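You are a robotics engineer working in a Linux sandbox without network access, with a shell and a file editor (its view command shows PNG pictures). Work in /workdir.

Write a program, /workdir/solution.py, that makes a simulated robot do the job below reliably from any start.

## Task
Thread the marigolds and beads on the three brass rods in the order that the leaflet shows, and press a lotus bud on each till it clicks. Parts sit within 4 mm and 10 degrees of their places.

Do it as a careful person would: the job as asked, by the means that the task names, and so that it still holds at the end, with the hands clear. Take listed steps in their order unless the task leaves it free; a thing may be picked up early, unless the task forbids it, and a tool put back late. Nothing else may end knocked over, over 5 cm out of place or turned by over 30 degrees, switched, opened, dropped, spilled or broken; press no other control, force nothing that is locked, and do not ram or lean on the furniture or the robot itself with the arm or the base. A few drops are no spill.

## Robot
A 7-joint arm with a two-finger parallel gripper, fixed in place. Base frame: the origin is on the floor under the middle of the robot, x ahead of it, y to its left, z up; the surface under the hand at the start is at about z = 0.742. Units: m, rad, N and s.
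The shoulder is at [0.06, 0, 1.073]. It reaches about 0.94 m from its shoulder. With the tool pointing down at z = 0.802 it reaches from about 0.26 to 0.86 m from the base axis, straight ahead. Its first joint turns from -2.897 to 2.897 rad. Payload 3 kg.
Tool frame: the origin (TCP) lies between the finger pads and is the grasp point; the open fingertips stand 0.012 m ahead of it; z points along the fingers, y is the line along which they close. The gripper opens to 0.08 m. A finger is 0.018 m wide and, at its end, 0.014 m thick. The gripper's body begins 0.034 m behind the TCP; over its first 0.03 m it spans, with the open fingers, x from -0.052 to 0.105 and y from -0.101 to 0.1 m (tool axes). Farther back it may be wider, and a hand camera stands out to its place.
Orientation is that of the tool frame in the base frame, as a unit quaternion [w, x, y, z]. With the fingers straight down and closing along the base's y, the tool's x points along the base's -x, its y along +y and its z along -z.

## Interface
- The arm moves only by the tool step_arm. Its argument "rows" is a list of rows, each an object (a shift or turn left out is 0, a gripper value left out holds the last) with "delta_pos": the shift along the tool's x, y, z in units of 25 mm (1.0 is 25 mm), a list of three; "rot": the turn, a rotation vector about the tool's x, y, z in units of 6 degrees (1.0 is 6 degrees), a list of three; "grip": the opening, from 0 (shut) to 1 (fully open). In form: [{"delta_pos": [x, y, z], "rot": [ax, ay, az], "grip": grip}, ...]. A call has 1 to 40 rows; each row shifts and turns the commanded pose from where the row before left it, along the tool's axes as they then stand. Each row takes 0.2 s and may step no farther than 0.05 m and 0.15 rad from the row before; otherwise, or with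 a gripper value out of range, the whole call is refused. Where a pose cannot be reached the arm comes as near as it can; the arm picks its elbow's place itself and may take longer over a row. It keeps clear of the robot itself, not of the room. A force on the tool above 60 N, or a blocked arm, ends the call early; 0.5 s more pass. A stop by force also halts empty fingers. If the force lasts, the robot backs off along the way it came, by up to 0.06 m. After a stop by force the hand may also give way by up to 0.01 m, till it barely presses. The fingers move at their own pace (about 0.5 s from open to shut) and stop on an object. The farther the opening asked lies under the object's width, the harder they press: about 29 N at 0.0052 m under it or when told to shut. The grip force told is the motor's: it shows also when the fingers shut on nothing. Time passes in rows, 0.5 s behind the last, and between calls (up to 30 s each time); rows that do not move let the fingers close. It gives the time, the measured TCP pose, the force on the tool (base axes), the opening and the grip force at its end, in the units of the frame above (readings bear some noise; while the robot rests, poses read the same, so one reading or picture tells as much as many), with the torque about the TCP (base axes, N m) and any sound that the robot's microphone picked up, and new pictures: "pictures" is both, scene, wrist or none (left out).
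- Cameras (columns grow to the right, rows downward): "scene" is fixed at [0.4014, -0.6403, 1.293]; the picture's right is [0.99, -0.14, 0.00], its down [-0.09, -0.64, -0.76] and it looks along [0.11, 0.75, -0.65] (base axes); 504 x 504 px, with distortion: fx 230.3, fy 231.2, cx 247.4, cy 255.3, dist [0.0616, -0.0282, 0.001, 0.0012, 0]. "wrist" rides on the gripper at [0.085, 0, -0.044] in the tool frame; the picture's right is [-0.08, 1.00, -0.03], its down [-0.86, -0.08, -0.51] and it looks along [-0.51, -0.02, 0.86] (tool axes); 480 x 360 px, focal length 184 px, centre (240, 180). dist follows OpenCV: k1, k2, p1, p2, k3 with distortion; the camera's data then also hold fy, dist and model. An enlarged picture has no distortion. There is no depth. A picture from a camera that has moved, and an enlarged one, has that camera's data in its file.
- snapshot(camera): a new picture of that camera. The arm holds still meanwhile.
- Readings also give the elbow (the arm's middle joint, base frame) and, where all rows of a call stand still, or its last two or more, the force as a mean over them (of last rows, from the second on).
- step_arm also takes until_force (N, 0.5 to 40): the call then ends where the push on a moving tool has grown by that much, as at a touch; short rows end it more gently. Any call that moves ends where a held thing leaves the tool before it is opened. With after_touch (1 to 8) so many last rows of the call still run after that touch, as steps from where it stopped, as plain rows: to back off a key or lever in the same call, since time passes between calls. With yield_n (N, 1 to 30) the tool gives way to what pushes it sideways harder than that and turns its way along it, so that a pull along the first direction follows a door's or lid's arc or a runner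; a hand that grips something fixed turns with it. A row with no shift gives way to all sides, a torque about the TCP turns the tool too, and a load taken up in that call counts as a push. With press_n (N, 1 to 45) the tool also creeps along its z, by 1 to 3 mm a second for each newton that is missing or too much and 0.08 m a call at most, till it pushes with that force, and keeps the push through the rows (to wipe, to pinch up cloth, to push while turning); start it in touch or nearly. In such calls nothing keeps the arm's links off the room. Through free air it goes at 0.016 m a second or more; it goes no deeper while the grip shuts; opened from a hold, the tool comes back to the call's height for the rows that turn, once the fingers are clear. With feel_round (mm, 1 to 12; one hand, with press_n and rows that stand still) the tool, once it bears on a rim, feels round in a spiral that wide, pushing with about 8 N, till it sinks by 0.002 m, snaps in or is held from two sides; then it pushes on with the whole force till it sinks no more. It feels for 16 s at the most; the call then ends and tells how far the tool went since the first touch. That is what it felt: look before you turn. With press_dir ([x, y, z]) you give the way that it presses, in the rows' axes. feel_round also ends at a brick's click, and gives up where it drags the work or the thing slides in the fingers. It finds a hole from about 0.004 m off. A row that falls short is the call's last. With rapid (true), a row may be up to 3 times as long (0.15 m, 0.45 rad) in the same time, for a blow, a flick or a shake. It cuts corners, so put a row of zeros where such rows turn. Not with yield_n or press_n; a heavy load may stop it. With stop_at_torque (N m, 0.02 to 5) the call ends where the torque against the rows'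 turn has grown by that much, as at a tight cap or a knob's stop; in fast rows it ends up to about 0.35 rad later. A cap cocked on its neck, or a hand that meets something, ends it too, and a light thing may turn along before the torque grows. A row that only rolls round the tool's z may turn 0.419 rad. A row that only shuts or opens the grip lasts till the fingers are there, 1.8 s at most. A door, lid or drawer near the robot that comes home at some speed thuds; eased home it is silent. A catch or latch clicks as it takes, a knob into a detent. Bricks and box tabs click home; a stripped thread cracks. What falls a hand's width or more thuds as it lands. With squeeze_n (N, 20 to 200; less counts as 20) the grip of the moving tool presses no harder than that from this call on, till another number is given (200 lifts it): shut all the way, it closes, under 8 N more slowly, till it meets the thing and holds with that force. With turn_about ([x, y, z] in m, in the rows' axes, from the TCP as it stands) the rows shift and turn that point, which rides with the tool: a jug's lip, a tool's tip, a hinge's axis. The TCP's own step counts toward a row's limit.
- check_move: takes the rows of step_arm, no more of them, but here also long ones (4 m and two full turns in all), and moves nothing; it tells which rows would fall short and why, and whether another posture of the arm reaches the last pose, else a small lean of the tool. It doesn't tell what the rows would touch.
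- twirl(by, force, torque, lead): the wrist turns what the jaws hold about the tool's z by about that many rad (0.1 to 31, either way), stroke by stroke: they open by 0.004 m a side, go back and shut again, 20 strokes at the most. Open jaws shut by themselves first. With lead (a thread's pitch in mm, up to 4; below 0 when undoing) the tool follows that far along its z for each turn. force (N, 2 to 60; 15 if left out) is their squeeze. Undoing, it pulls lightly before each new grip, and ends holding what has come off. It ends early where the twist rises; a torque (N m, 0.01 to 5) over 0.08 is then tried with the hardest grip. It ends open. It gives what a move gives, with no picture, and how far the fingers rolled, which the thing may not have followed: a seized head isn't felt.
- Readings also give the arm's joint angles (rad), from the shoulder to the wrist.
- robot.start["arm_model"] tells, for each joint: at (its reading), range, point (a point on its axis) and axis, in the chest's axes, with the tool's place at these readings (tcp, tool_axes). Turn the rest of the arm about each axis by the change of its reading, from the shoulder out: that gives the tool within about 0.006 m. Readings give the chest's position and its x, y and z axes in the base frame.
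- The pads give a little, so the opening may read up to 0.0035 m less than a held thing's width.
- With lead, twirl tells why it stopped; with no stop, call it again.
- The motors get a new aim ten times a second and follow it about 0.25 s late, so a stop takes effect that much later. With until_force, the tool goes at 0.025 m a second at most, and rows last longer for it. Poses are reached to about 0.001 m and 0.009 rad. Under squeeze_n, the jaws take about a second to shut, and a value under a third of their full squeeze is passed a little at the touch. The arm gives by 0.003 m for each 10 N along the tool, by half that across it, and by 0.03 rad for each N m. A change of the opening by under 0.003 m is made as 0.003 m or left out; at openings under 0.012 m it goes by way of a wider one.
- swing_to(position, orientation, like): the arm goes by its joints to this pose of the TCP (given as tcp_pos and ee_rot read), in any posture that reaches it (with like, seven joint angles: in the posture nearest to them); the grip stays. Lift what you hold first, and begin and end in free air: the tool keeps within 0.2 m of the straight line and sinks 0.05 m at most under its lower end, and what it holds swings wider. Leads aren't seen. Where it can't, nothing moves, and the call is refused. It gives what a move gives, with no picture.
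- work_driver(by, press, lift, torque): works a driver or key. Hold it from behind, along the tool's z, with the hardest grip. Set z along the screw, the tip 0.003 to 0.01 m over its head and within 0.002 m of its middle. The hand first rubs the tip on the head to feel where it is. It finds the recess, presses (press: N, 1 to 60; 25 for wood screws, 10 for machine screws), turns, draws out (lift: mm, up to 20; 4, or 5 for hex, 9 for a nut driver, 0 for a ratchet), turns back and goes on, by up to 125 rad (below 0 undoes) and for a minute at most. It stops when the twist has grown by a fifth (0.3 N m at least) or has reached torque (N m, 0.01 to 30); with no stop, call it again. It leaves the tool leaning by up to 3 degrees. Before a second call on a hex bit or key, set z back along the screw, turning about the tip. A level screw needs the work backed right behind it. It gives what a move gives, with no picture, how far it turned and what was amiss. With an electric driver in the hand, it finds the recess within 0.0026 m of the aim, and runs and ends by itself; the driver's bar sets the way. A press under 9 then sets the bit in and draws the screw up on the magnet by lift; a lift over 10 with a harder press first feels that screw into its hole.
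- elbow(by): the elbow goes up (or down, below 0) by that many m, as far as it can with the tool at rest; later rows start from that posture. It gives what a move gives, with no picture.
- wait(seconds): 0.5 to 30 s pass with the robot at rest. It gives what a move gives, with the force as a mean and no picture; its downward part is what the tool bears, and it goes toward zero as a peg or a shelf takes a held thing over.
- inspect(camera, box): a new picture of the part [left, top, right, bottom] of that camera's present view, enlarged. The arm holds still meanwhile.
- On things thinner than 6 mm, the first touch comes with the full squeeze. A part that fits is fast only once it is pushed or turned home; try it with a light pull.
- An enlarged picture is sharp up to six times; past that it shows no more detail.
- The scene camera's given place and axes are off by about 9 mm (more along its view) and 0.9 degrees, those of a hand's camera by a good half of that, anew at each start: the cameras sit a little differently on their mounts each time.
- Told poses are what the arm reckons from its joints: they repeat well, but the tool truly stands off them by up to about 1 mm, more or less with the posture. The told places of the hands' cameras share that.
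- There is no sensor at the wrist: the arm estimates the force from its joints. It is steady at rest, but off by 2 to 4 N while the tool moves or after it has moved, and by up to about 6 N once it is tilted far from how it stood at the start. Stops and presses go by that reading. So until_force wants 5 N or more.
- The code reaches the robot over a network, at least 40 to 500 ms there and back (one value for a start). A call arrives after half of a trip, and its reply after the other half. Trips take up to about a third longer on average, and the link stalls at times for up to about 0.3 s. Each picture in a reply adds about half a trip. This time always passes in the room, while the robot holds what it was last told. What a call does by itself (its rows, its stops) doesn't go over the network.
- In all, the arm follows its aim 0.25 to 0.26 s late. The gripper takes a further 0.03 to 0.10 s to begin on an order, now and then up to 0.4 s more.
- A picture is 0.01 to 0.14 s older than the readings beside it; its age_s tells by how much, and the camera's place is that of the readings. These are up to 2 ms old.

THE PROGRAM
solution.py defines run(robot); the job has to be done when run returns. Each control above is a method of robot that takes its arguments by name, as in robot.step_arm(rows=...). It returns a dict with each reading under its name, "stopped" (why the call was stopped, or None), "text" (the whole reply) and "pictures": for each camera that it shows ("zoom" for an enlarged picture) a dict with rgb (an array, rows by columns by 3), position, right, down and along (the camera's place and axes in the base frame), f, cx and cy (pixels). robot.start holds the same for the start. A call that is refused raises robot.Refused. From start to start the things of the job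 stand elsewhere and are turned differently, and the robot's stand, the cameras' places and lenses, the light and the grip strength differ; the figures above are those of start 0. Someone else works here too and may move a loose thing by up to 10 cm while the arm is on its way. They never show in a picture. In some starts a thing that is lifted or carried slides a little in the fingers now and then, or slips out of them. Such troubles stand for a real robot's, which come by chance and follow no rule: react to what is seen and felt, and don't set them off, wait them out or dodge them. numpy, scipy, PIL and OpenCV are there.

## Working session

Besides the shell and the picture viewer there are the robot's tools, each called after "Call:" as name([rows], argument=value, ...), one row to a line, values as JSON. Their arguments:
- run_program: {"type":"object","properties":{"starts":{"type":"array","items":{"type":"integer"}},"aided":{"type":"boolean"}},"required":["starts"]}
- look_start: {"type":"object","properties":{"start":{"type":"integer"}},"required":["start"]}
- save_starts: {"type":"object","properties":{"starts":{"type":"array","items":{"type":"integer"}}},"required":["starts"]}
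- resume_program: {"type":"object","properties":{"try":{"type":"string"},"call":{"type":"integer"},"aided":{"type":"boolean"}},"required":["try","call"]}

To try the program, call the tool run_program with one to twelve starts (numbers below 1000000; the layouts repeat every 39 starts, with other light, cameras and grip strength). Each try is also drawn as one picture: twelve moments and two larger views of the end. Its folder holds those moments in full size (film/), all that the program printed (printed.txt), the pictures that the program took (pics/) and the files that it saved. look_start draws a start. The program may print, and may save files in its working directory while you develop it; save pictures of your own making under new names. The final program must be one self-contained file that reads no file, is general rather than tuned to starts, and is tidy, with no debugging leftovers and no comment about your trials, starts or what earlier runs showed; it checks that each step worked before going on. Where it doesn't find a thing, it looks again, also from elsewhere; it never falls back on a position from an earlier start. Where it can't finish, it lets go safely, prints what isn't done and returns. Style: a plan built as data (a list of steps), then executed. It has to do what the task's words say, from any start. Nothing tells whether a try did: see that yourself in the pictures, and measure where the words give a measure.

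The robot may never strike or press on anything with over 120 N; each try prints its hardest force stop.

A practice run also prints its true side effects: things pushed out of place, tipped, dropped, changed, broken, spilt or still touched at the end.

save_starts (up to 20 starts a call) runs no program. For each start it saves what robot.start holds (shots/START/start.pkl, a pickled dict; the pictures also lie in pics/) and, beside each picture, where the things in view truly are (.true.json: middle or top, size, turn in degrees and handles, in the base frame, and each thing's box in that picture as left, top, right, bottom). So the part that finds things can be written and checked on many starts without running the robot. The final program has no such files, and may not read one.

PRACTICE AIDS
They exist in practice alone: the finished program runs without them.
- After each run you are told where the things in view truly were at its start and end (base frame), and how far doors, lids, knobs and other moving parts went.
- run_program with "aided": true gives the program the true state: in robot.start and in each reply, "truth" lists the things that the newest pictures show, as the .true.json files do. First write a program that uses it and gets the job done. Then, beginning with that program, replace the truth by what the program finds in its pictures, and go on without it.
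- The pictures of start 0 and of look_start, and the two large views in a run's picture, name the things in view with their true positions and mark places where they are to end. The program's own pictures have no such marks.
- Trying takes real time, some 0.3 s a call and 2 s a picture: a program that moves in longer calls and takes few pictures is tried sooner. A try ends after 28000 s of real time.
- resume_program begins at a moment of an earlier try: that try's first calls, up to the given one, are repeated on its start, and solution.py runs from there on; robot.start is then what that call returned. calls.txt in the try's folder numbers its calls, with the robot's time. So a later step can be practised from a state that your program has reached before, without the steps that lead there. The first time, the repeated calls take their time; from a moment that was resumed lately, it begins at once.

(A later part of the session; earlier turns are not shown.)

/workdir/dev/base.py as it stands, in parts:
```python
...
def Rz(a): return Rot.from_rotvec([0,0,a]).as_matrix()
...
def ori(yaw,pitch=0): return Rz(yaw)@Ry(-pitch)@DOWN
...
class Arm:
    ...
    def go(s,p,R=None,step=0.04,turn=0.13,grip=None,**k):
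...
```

View /workdir/view/a.png

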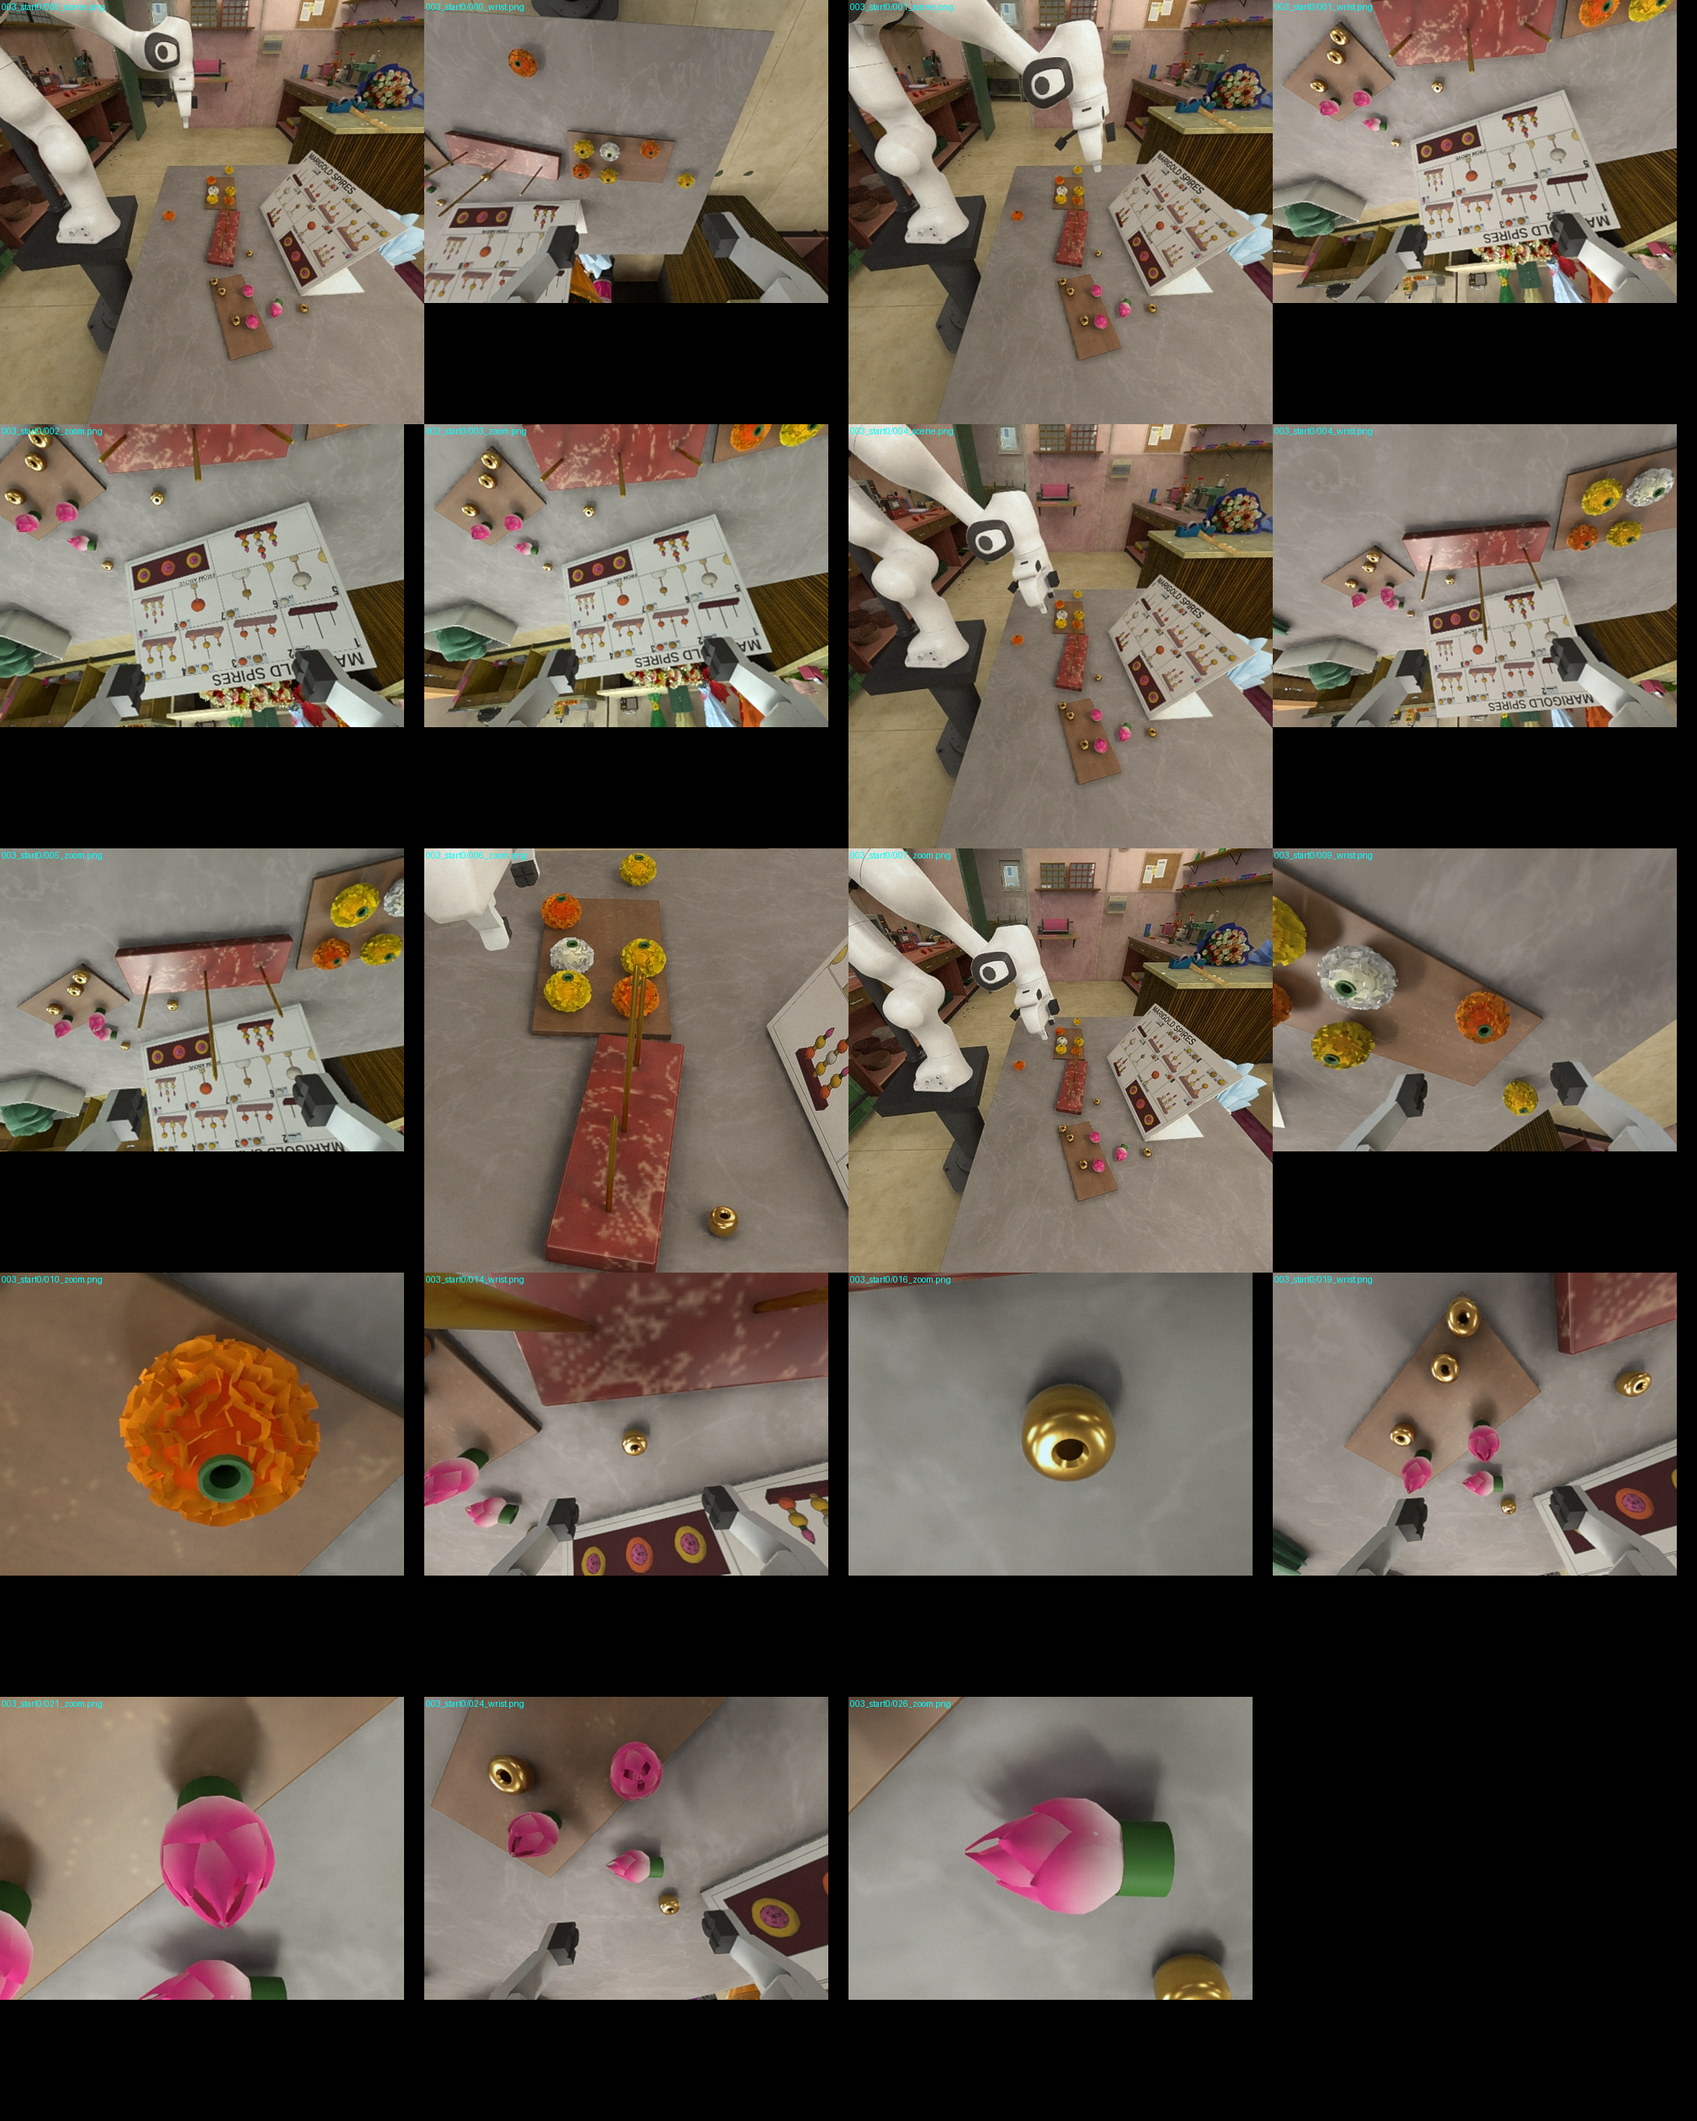

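```bash
cd /workdir; cat > dev/e2.py <<'E'
def run(robot):
    a=Arm(robot)
    T=robot.start['truth']
    pl=[t for t in T if 'plinth' in t['name']][0]
    c=np.array(pl['centre']); yaw=np.radians(pl['yaw']+90)
    f=Rz(yaw)[:,0]
    a.go(a.p*[1,1,0]+[0,0,1.08])
    o=a.go(c*[1,1,0]+[0,0,1.1]+0.03*f,ori(yaw,0.4),pictures='wrist')
    print([t['name'] for t in o['truth']])
    S=[o['pictures']['wrist']]
    for v in (120,220):
      for u in (170,310):
        z=robot.inspect(camera='wrist',box=[u-80,v-60,u+80,v+60]); S.append(z['pictures']['zoom'])
    pickle.dump(S,open('S.pkl','wb'))
E
cat dev/base.py dev/e2.py > solution.py
```

```text
(no output)
```

Call:
run_program(starts=[0,1,2,3,4,5,39,40], aided=true)

```text
start 0: the program ran to its end; ended at 4 s after 6 calls; force stops 0; side effects: none; picture: runs/004_start0/film.png
truly, at the start (base frame, m): spire plinth middle [0.552, -0.134, 0.845], turned -110.0 degrees; silk marigold middle [0.557, 0.258, 0.77], turned -10.0 degrees; gilt bead middle [0.615, -0.237, 0.751], turned -135.0 degrees; silk marigold middle [0.685, 0.371, 0.762], turned 23.0 degrees; gilt bead middle [0.702, -0.438, 0.751], turned -59.0 degrees; silk marigold middle [0.635, 0.136, 0.77], turned -136.0 degrees; gilt bead middle [0.509, -0.446, 0.759], turned 91.0 degrees; silk marigold middle [0.553, 0.151, 0.77], turned -40.0 degrees; gilt bead middle [0.489, -0.365, 0.759], turned -27.0 degrees; silk marigold middle [0.335, 0.003, 0.762], turned -8.0 degrees; silk marigold middle [0.608, 0.062, 0.77], turned -166.0 degrees; gilt bead middle [0.472, -0.33, 0.759], turned -164.0 degrees; silk marigold middle [0.537, 0.085, 0.77], turned -109.0 degrees; lotus bud middle [0.56, -0.381, 0.778], turned -83.0 degrees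; lotus bud middle [0.545, -0.46, 0.778], turned -46.0 degrees; lotus bud middle [0.625, -0.432, 0.758], turned 47.0 degrees
truly, at the end (base frame, m): spire plinth middle [0.552, -0.134, 0.845], turned -110.0 degrees; silk marigold middle [0.557, 0.258, 0.77], turned -10.0 degrees; gilt bead middle [0.615, -0.237, 0.751], turned -135.0 degrees; silk marigold middle [0.685, 0.371, 0.762], turned 23.0 degrees; gilt bead middle [0.702, -0.438, 0.751], turned -59.0 degrees; silk marigold middle [0.635, 0.136, 0.77], turned -136.0 degrees; gilt bead middle [0.509, -0.446, 0.759], turned 91.0 degrees; silk marigold middle [0.553, 0.151, 0.77], turned -40.0 degrees; gilt bead middle [0.489, -0.365, 0.759], turned -27.0 degrees; silk marigold middle [0.335, 0.003, 0.762], turned -8.0 degrees; silk marigold middle [0.608, 0.062, 0.77], turned -166.0 degrees; gilt bead middle [0.472, -0.33, 0.759], turned -164.0 degrees; silk marigold middle [0.537, 0.085, 0.77], turned -109.0 degrees; lotus bud middle [0.56, -0.381, 0.778], turned -83.0 degrees; lotus bud middle [0.545, -0.46, 0.778], turned -46.0 degrees; lotus bud middle [0.625, -0.432, 0.758], turned 47.0 degrees
go [0.4389 0.2052 1.08  ] err [ 0.   0.  -0.2] [0. 0. 0.] None [0.0, 0.0, 0.0] 0.08 1.0
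go [ 0.5802 -0.1443  1.1   ] err [-0.5 -0.7  1.3] [ 0.26 -0.09  0.07] None [1.3, -1.0, 0.4] 0.08 3.5
['spire plinth', 'silk marigold', 'gilt bead', 'silk marigold', 'gilt bead', 'silk marigold', 'gilt bead', 'silk marigold', 'gilt bead', 'silk marigold', 'silk marigold', 'gilt bead', 'silk marigold', 'lotus bud', 'lotus bud', 'lotus bud']

start 1: the program ran to its end; ended at 6 s after 6 calls; force stops 0; side effects: none; picture: runs/004_start1/film.png
truly, at the start (base frame, m): spire plinth middle [0.647, 0.294, 0.83], turned -42.0 degrees; silk marigold middle [0.503, 0.566, 0.761], turned -133.0 degrees; gilt bead middle [0.797, 0.224, 0.743], turned -126.0 degrees; silk marigold middle [0.567, 0.646, 0.753], turned -5.0 degrees; gilt bead middle [0.848, 0.085, 0.743], turned 20.0 degrees; silk marigold middle [0.537, 0.433, 0.761], turned 123.0 degrees; gilt bead middle [0.76, -0.019, 0.751], turned 19.0 degrees; silk marigold middle [0.465, 0.474, 0.761], turned 107.0 degrees; gilt bead middle [0.743, 0.045, 0.751], turned -3.0 degrees; silk marigold middle [0.331, 0.506, 0.753], turned 160.0 degrees; silk marigold middle [0.568, 0.525, 0.761], turned 80.0 degrees; gilt bead middle [0.766, 0.285, 0.743], turned 25.0 degrees; silk marigold middle [0.629, 0.576, 0.753], turned -2.0 degrees; lotus bud middle [0.78, 0.081, 0.768], turned 175.0 degrees; lotus bud middle [0.812, 0.008, 0.768], turned -137.0 degrees; lotus bud middle [0.588, 0.101, 0.75], turned -88.0 degrees
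truly, at the end (base frame, m): spire plinth middle [0.647, 0.294, 0.83], turned -42.0 degrees; silk marigold middle [0.503, 0.566, 0.761], turned -133.0 degrees; gilt bead middle [0.797, 0.224, 0.743], turned -126.0 degrees; silk marigold middle [0.567, 0.646, 0.753], turned -5.0 degrees; gilt bead middle [0.848, 0.085, 0.743], turned 20.0 degrees; silk marigold middle [0.537, 0.433, 0.761], turned 123.0 degrees; gilt bead middle [0.76, -0.019, 0.751], turned 19.0 degrees; silk marigold middle [0.465, 0.474, 0.761], turned 107.0 degrees; gilt bead middle [0.743, 0.045, 0.751], turned -3.0 degrees; silk marigold middle [0.331, 0.506, 0.753], turned 160.0 degrees; silk marigold middle [0.568, 0.525, 0.761], turned 80.0 degrees; gilt bead middle [0.766, 0.285, 0.743], turned 25.0 degrees; silk marigold middle [0.629, 0.576, 0.753], turned -2.0 degrees; lotus bud middle [0.78, 0.081, 0.768], turned 175.0 degrees; lotus bud middle [0.588, 0.101, 0.75], turned -88.0 degrees; marigold spire leaflet middle [0.892, 0.391, 0.868], turned -61.0 degrees
go [0.1877 0.4886 1.08  ] err [-0.1 -0.1 -0.3] [0. 0. 0.] None [-0.5, 0.8, -0.5] 0.0799 0.8
go [0.6671 0.3163 1.1   ] err [ 0.4 -0.4  1.2] [ 0.13 -0.04  0.22] None [-2.3, 0.3, 1.9] 0.0799 4.1
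['spire plinth', 'silk marigold', 'gilt bead', 'silk marigold', 'gilt bead', 'silk marigold', 'gilt bead', 'silk marigold', 'gilt bead', 'silk marigold', 'silk marigold', 'gilt bead', 'silk marigold', 'lotus bud', 'lotus bud', 'lotus bud']

start 2: the program ran to its end; ended at 5 s after 6 calls; force stops 0; side effects: none; picture: runs/004_start2/film.png
truly, at the start (base frame, m): spire plinth middle [0.448, 0.418, 0.843], turned -34.0 degrees; silk marigold middle [0.279, 0.523, 0.774], turned -69.0 degrees; gilt bead middle [0.563, 0.17, 0.756], turned 115.0 degrees; silk marigold middle [0.031, 0.49, 0.766], turned 16.0 degrees; gilt bead middle [0.877, 0.336, 0.756], turned 88.0 degrees; silk marigold middle [0.334, 0.564, 0.774], turned 121.0 degrees; gilt bead middle [0.709, 0.209, 0.765], turned -106.0 degrees; silk marigold middle [0.132, 0.678, 0.774], turned 51.0 degrees; gilt bead middle [0.666, 0.253, 0.765], turned 39.0 degrees; silk marigold middle [0.256, 0.636, 0.774], turned 136.0 degrees; silk marigold middle [0.204, 0.565, 0.774], turned 139.0 degrees; gilt bead middle [0.672, 0.137, 0.756], turned 150.0 degrees; silk marigold middle [0.263, 0.733, 0.766], turned -100.0 degrees; lotus bud middle [0.678, 0.295, 0.781], turned -150.0 degrees; lotus bud middle [0.717, 0.27, 0.781], turned 88.0 degrees; lotus bud middle [0.632, 0.452, 0.763], turned 141.0 degrees
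truly, at the end (base frame, m): spire plinth middle [0.448, 0.418, 0.843], turned -34.0 degrees; silk marigold middle [0.279, 0.523, 0.774], turned -69.0 degrees; silk marigold middle [0.031, 0.49, 0.766], turned 16.0 degrees; gilt bead middle [0.877, 0.336, 0.756], turned 88.0 degrees; silk marigold middle [0.334, 0.564, 0.774], turned 121.0 degrees; gilt bead middle [0.709, 0.209, 0.765], turned -106.0 degrees; silk marigold middle [0.132, 0.678, 0.774], turned 51.0 degrees; gilt bead middle [0.666, 0.253, 0.765], turned 39.0 degrees; silk marigold middle [0.256, 0.636, 0.774], turned 136.0 degrees; silk marigold middle [0.204, 0.565, 0.774], turned 139.0 degrees; gilt bead middle [0.672, 0.137, 0.756], turned 150.0 degrees; silk marigold middle [0.263, 0.733, 0.766], turned -100.0 degrees; lotus bud middle [0.678, 0.295, 0.781], turned -150.0 degrees; lotus bud middle [0.717, 0.27, 0.781], turned 88.0 degrees; lotus bud middle [0.632, 0.452, 0.763], turned 141.0 degrees; marigold spire leaflet middle [0.655, 0.657, 0.881], turned -25.0 degrees
go [0.3916 0.3997 1.08  ] err [ 0.  -0.3 -0.5] [0. 0. 0.] None [-1.1, -0.2, -1.2] 0.0799 1.1
go [0.4648 0.4429 1.1   ] err [0.7 0.5 0. ] [-0.14 -0.18  0.33] None [-1.3, -0.3, -1.0] 0.0799 3.6
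['spire plinth', 'silk marigold', 'gilt bead', 'silk marigold', 'gilt bead', 'silk marigold', 'gilt bead', 'silk marigold', 'gilt bead', 'silk marigold', 'silk marigold', 'gilt bead', 'silk marigold', 'lotus bud', 'lotus bud', 'lotus bud']

start 3: the program ran to its end; ended at 4 s after 6 calls; force stops 0; side effects: none; picture: runs/004_start3/film.png
truly, at the start (base frame, m): spire plinth middle [0.521, -0.018, 0.849], turned -95.0 degrees; silk marigold middle [0.56, 0.241, 0.776], turned 71.0 degrees; gilt bead middle [0.681, -0.14, 0.757], turned -125.0 degrees; silk marigold middle [0.65, 0.029, 0.767], turned -31.0 degrees; gilt bead middle [0.426, -0.143, 0.757], turned 173.0 degrees; silk marigold middle [0.544, 0.165, 0.776], turned -13.0 degrees; gilt bead middle [0.486, -0.324, 0.764], turned 140.0 degrees; silk marigold middle [0.458, 0.183, 0.776], turned -45.0 degrees; gilt bead middle [0.503, -0.235, 0.764], turned -16.0 degrees; silk marigold middle [0.492, 0.367, 0.776], turned -131.0 degrees; silk marigold middle [0.469, 0.299, 0.776], turned 103.0 degrees; gilt bead middle [0.591, -0.215, 0.764], turned 133.0 degrees; silk marigold middle [0.673, 0.165, 0.767], turned -135.0 degrees; lotus bud middle [0.541, -0.278, 0.782], turned 153.0 degrees; lotus bud middle [0.574, -0.315, 0.782], turned 142.0 degrees; lotus bud middle [0.36, -0.134, 0.763], turned -50.0 degrees
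truly, at the end (base frame, m): spire plinth middle [0.521, -0.018, 0.849], turned -95.0 degrees; silk marigold middle [0.56, 0.241, 0.776], turned 71.0 degrees; gilt bead middle [0.681, -0.14, 0.757], turned -125.0 degrees; silk marigold middle [0.65, 0.029, 0.767], turned -31.0 degrees; gilt bead middle [0.426, -0.143, 0.757], turned 173.0 degrees; silk marigold middle [0.544, 0.165, 0.776], turned -13.0 degrees; gilt bead middle [0.486, -0.324, 0.764], turned 140.0 degrees; silk marigold middle [0.458, 0.183, 0.776], turned -45.0 degrees; gilt bead middle [0.503, -0.235, 0.764], turned -16.0 degrees; silk marigold middle [0.492, 0.367, 0.776], turned -131.0 degrees; silk marigold middle [0.469, 0.299, 0.776], turned 103.0 degrees; gilt bead middle [0.591, -0.215, 0.764], turned 133.0 degrees; silk marigold middle [0.673, 0.165, 0.767], turned -135.0 degrees; lotus bud middle [0.541, -0.278, 0.782], turned 153.0 degrees; lotus bud middle [0.574, -0.315, 0.782], turned 142.0 degrees; lotus bud middle [0.36, -0.134, 0.763], turned -50.0 degrees
go [0.4416 0.1878 1.08  ] err [-0.1 -0.3  0. ] [0. 0. 0.] None [1.5, 0.4, 0.0] 0.0799 0.8
go [ 0.5509 -0.0206  1.1   ] err [-0.3  1.  -0.4] [ 0.01 -0.06 -0.26] None [0.9, -2.4, 1.5] 0.0799 3.3
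['spire plinth', 'silk marigold', 'gilt bead', 'silk marigold', 'gilt bead', 'silk marigold', 'gilt bead', 'silk marigold', 'gilt bead', 'silk marigold', 'silk marigold', 'gilt bead', 'silk marigold', 'lotus bud', 'lotus bud', 'lotus bud']

start 4: the program ran to its end; ended at 5 s after 6 calls; force stops 0; side effects: none; picture: runs/004_start4/film.png
truly, at the start (base frame, m): spire plinth middle [0.581, 0.296, 0.834], turned -52.0 degrees; silk marigold middle [0.464, 0.587, 0.76], turned -166.0 degrees; gilt bead middle [0.87, -0.097, 0.74], turned 87.0 degrees; silk marigold middle [0.257, 0.723, 0.751], turned 81.0 degrees; gilt bead middle [0.654, 0.033, 0.74], turned -66.0 degrees; silk marigold middle [0.375, 0.523, 0.76], turned -82.0 degrees; gilt bead middle [0.796, 0.096, 0.748], turned 23.0 degrees; silk marigold middle [0.427, 0.456, 0.76], turned 60.0 degrees; gilt bead middle [0.75, 0.121, 0.748], turned -100.0 degrees; silk marigold middle [0.375, 0.724, 0.76], turned -29.0 degrees; silk marigold middle [0.51, 0.479, 0.76], turned 16.0 degrees; gilt bead middle [0.889, 0.159, 0.74], turned 131.0 degrees; silk marigold middle [0.442, 0.65, 0.76], turned -106.0 degrees; lotus bud middle [0.814, 0.165, 0.766], turned -172.0 degrees; lotus bud middle [0.843, 0.089, 0.766], turned 110.0 degrees; lotus bud middle [0.824, 0.005, 0.755], turned -36.0 degrees
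truly, at the end (base frame, m): spire plinth middle [0.581, 0.296, 0.834], turned -52.0 degrees; silk marigold middle [0.464, 0.587, 0.76], turned -166.0 degrees; silk marigold middle [0.257, 0.723, 0.751], turned 81.0 degrees; gilt bead middle [0.654, 0.033, 0.74], turned -66.0 degrees; silk marigold middle [0.375, 0.523, 0.76], turned -82.0 degrees; gilt bead middle [0.796, 0.096, 0.748], turned 23.0 degrees; silk marigold middle [0.427, 0.456, 0.76], turned 60.0 degrees; gilt bead middle [0.75, 0.121, 0.748], turned -100.0 degrees; silk marigold middle [0.375, 0.724, 0.76], turned -29.0 degrees; silk marigold middle [0.51, 0.479, 0.76], turned 16.0 degrees; gilt bead middle [0.889, 0.159, 0.74], turned 131.0 degrees; silk marigold middle [0.442, 0.65, 0.76], turned -106.0 degrees; lotus bud middle [0.814, 0.165, 0.766], turned -172.0 degrees; lotus bud middle [0.843, 0.089, 0.766], turned 110.0 degrees; lotus bud middle [0.824, 0.005, 0.755], turned -36.0 degrees; marigold spire leaflet middle [0.849, 0.508, 0.864], turned -36.0 degrees
go [ 0.5035 -0.0458  1.08  ] err [-0.4  0.  -0.4] [0. 0. 0.] None [-0.3, -0.9, -0.1] 0.0801 1.0
go [0.6046 0.3145 1.1   ] err [0.2 0.4 0.4] [ 0.02 -0.03  0.13] None [-0.3, -0.3, 2.7] 0.0801 3.8
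['spire plinth', 'silk marigold', 'silk marigold', 'gilt bead', 'silk marigold', 'gilt bead', 'silk marigold', 'gilt bead', 'silk marigold', 'silk marigold', 'gilt bead', 'silk marigold', 'lotus bud', 'lotus bud', 'lotus bud', 'marigold spire leaflet']

start 5: the program ran to its end; ended at 6 s after 6 calls; force stops 0; side effects: none; picture: runs/004_start5/film.png
truly, at the start (base frame, m): spire plinth middle [0.533, -0.024, 0.835], turned -90.0 degrees; silk marigold middle [0.472, 0.153, 0.772], turned 168.0 degrees; gilt bead middle [0.603, -0.461, 0.754], turned 104.0 degrees; silk marigold middle [0.79, 0.272, 0.764], turned -64.0 degrees; gilt bead middle [0.571, -0.208, 0.762], turned -63.0 degrees; silk marigold middle [0.554, 0.24, 0.772], turned -44.0 degrees; gilt bead middle [0.573, -0.323, 0.762], turned 86.0 degrees; silk marigold middle [0.577, 0.181, 0.772], turned 45.0 degrees; gilt bead middle [0.548, -0.246, 0.762], turned 43.0 degrees; silk marigold middle [0.37, 0.47, 0.764], turned -98.0 degrees; silk marigold middle [0.471, 0.228, 0.772], turned 165.0 degrees; gilt bead middle [0.677, -0.255, 0.754], turned 31.0 degrees; silk marigold middle [0.662, 0.061, 0.764], turned -109.0 degrees; lotus bud middle [0.586, -0.28, 0.778], turned 133.0 degrees; lotus bud middle [0.609, -0.327, 0.778], turned 130.0 degrees; lotus bud middle [0.671, -0.188, 0.76], turned 101.0 degrees
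truly, at the end (base frame, m): spire plinth middle [0.533, -0.024, 0.835], turned -90.0 degrees; silk marigold middle [0.472, 0.153, 0.772], turned 168.0 degrees; gilt bead middle [0.603, -0.461, 0.754], turned 104.0 degrees; silk marigold middle [0.79, 0.272, 0.764], turned -64.0 degrees; gilt bead middle [0.571, -0.208, 0.762], turned -63.0 degrees; silk marigold middle [0.554, 0.24, 0.772], turned -44.0 degrees; gilt bead middle [0.573, -0.323, 0.762], turned 86.0 degrees; silk marigold middle [0.577, 0.181, 0.772], turned 45.0 degrees; gilt bead middle [0.548, -0.246, 0.762], turned 43.0 degrees; silk marigold middle [0.37, 0.47, 0.764], turned -98.0 degrees; silk marigold middle [0.471, 0.228, 0.772], turned 165.0 degrees; gilt bead middle [0.677, -0.255, 0.754], turned 31.0 degrees; silk marigold middle [0.662, 0.061, 0.764], turned -109.0 degrees; lotus bud middle [0.586, -0.28, 0.778], turned 133.0 degrees; lotus bud middle [0.609, -0.327, 0.778], turned 130.0 degrees; lotus bud middle [0.671, -0.188, 0.76], turned 101.0 degrees
go [0.4165 0.0039 1.08  ] err [-0.1 -0.3  0.3] [0. 0. 0.] None [-1.3, 1.3, -0.5] 0.0801 0.9
go [ 0.563 -0.024  1.1  ] err [ 0.6  0.4 -0.7] [-0.02  0.19  0.11] None [0.7, -0.7, -1.7] 0.0801 2.8
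['spire plinth', 'silk marigold', 'gilt bead', 'silk marigold', 'gilt bead', 'silk marigold', 'gilt bead', 'silk marigold', 'gilt bead', 'silk marigold', 'silk marigold', 'gilt bead', 'silk marigold', 'lotus bud', 'lotus bud', 'lotus bud']

start 39: the program ran to its end; ended at 3 s after 6 calls; force stops 0; side effects: none; picture: runs/004_start39/film.png
truly, at the start (base frame, m): spire plinth middle [0.552, -0.134, 0.845], turned -110.0 degrees; silk marigold middle [0.557, 0.258, 0.77], turned -10.0 degrees; gilt bead middle [0.615, -0.237, 0.751], turned -135.0 degrees; silk marigold middle [0.685, 0.371, 0.762], turned 23.0 degrees; gilt bead middle [0.702, -0.438, 0.751], turned -59.0 degrees; silk marigold middle [0.635, 0.136, 0.77], turned -136.0 degrees; gilt bead middle [0.509, -0.446, 0.759], turned 91.0 degrees; silk marigold middle [0.553, 0.151, 0.77], turned -40.0 degrees; gilt bead middle [0.489, -0.365, 0.759], turned -27.0 degrees; silk marigold middle [0.335, 0.003, 0.762], turned -8.0 degrees; silk marigold middle [0.608, 0.062, 0.77], turned -166.0 degrees; gilt bead middle [0.472, -0.33, 0.759], turned -164.0 degrees; silk marigold middle [0.537, 0.085, 0.77], turned -109.0 degrees; lotus bud middle [0.56, -0.381, 0.778], turned -83.0 degrees; lotus bud middle [0.545, -0.46, 0.778], turned -46.0 degrees; lotus bud middle [0.625, -0.432, 0.758], turned 47.0 degrees
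truly, at the end (base frame, m): spire plinth middle [0.552, -0.134, 0.845], turned -110.0 degrees; silk marigold middle [0.557, 0.258, 0.77], turned -10.0 degrees; gilt bead middle [0.615, -0.237, 0.751], turned -135.0 degrees; silk marigold middle [0.685, 0.371, 0.762], turned 23.0 degrees; gilt bead middle [0.702, -0.438, 0.751], turned -59.0 degrees; silk marigold middle [0.635, 0.136, 0.77], turned -136.0 degrees; gilt bead middle [0.509, -0.446, 0.759], turned 91.0 degrees; silk marigold middle [0.553, 0.151, 0.77], turned -40.0 degrees; gilt bead middle [0.489, -0.365, 0.759], turned -27.0 degrees; silk marigold middle [0.335, 0.003, 0.762], turned -8.0 degrees; silk marigold middle [0.608, 0.062, 0.77], turned -166.0 degrees; gilt bead middle [0.472, -0.33, 0.759], turned -164.0 degrees; silk marigold middle [0.537, 0.085, 0.77], turned -109.0 degrees; lotus bud middle [0.56, -0.381, 0.778], turned -83.0 degrees; lotus bud middle [0.545, -0.46, 0.778], turned -46.0 degrees; lotus bud middle [0.625, -0.432, 0.758], turned 47.0 degrees
go [ 0.4381 -0.1953  1.08  ] err [-0.4  0.5 -0.1] [0. 0. 0.] None [0.8, 0.8, -2.2] 0.0799 0.9
go [ 0.5802 -0.1443  1.1   ] err [ 1.1 -0.2  0.1] [0.17 0.04 0.05] None [1.7, 0.3, -1.1] 0.0799 2.6
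['spire plinth', 'silk marigold', 'gilt bead', 'silk marigold', 'gilt bead', 'silk marigold', 'gilt bead', 'silk marigold', 'gilt bead', 'silk marigold', 'silk marigold', 'gilt bead', 'silk marigold', 'lotus bud', 'lotus bud', 'lotus bud']

start 40: the program ran to its end; ended at 5 s after 6 calls; force stops 0; side effects: none; picture: runs/004_start40/film.png
truly, at the start (base frame, m): spire plinth middle [0.646, 0.295, 0.83], turned -42.0 degrees; silk marigold middle [0.503, 0.566, 0.761], turned -133.0 degrees; gilt bead middle [0.797, 0.224, 0.743], turned -126.0 degrees; silk marigold middle [0.567, 0.646, 0.753], turned -5.0 degrees; gilt bead middle [0.848, 0.085, 0.743], turned 20.0 degrees; silk marigold middle [0.537, 0.433, 0.761], turned 123.0 degrees; gilt bead middle [0.76, -0.018, 0.751], turned 19.0 degrees; silk marigold middle [0.464, 0.474, 0.761], turned 107.0 degrees; gilt bead middle [0.743, 0.045, 0.751], turned -3.0 degrees; silk marigold middle [0.331, 0.507, 0.753], turned 160.0 degrees; silk marigold middle [0.567, 0.525, 0.761], turned 80.0 degrees; gilt bead middle [0.766, 0.285, 0.743], turned 25.0 degrees; silk marigold middle [0.629, 0.577, 0.753], turned -2.0 degrees; lotus bud middle [0.78, 0.082, 0.768], turned 175.0 degrees; lotus bud middle [0.812, 0.008, 0.768], turned -136.0 degrees; lotus bud middle [0.588, 0.101, 0.75], turned -88.0 degrees
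truly, at the end (base frame, m): spire plinth middle [0.646, 0.295, 0.83], turned -42.0 degrees; silk marigold middle [0.503, 0.566, 0.761], turned -133.0 degrees; gilt bead middle [0.797, 0.224, 0.743], turned -126.0 degrees; silk marigold middle [0.567, 0.646, 0.753], turned -5.0 degrees; gilt bead middle [0.848, 0.085, 0.743], turned 20.0 degrees; silk marigold middle [0.537, 0.433, 0.761], turned 123.0 degrees; gilt bead middle [0.76, -0.018, 0.751], turned 19.0 degrees; silk marigold middle [0.464, 0.474, 0.761], turned 107.0 degrees; gilt bead middle [0.743, 0.045, 0.751], turned -3.0 degrees; silk marigold middle [0.331, 0.507, 0.753], turned 160.0 degrees; silk marigold middle [0.567, 0.525, 0.761], turned 80.0 degrees; gilt bead middle [0.766, 0.285, 0.743], turned 25.0 degrees; silk marigold middle [0.629, 0.577, 0.753], turned -2.0 degrees; lotus bud middle [0.78, 0.082, 0.768], turned 175.0 degrees; lotus bud middle [0.812, 0.008, 0.768], turned -136.0 degrees; lotus bud middle [0.588, 0.101, 0.75], turned -88.0 degrees
go [0.468  0.1267 1.08  ] err [-0.1 -0.2 -0.3] [ 0.   -0.11  0.  ] None [-0.4, -0.7, 0.9] 0.08 0.8
go [0.6661 0.3173 1.1   ] err [ 0.7  0.5 -0.6] [-0.03  0.04  0.16] None [0.4, -0.1, 2.3] 0.08 3.1
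['spire plinth', 'silk marigold', 'gilt bead', 'silk marigold', 'gilt bead', 'silk marigold', 'gilt bead', 'silk marigold', 'gilt bead', 'silk marigold', 'silk marigold', 'gilt bead', 'silk marigold', 'lotus bud', 'lotus bud', 'lotus bud']
```

```bash
cd /workdir; cat > dev/mos.py <<'E'
import sys,pickle,glob,numpy as np,cv2
from PIL import Image
def KR(c): return np.array([[c['f'],0,c['cx']],[0,c['f'],c['cy']],[0,0,1]])@np.array([c['right'],c['down'],c['along']])
for f in sorted(glob.glob('runs/*/S.pkl')):
    S=pickle.load(open(f,'rb')); w=S[0]
    v=dict(f=700,cx=600,cy=400,right=-w['right'],down=-w['down'],along=w['along'])
    out=np.zeros((860,1200,3),np.uint8)
    for c in S:
        H=KR(v)@np.linalg.inv(KR(c))
        im=cv2.warpPerspective(c['rgb'],H,(1200,860),flags=cv2.INTER_CUBIC); m=cv2.warpPerspective(np.ones(c['rgb'].shape[:2],np.uint8),H,(1200,860))
        m=cv2.erode(m,np.ones((5,5)))
        out[m>0]=im[m>0]
    Image.fromarray(out).save('view/leaf_'+f.split('/')[1].split('start')[1]+'.png')
E
python3 dev/mos.py; ls view
```

```text
a.png
leaf_0.png
leaf_1.png
leaf_2.png
leaf_3.png
leaf_39.png
leaf_4.png
leaf_40.png
leaf_5.png
scenes.png
```

View /workdir/view/leaf_0.png

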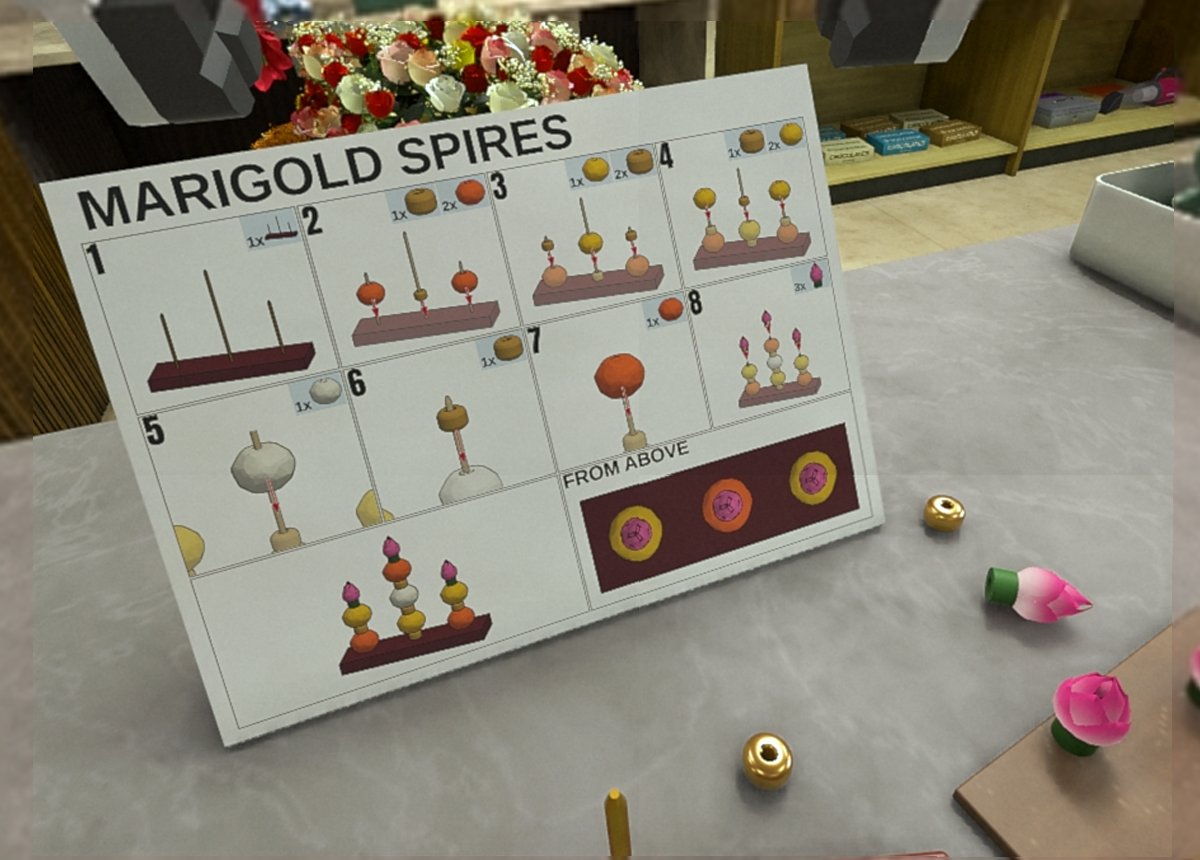

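```bash
cd /workdir; python3 -c "
from PIL import Image
S=Image.new('RGB',(2000,1075*4//3))
for k,s in enumerate([1,2,3,4,5,39,40]):
    S.paste(Image.open(f'view/leaf_{s}.png').resize((666,477),Image.LANCZOS),(k%3*666,k//3*477))
S.save('view/a.png')"
```

```text
(no output)
```

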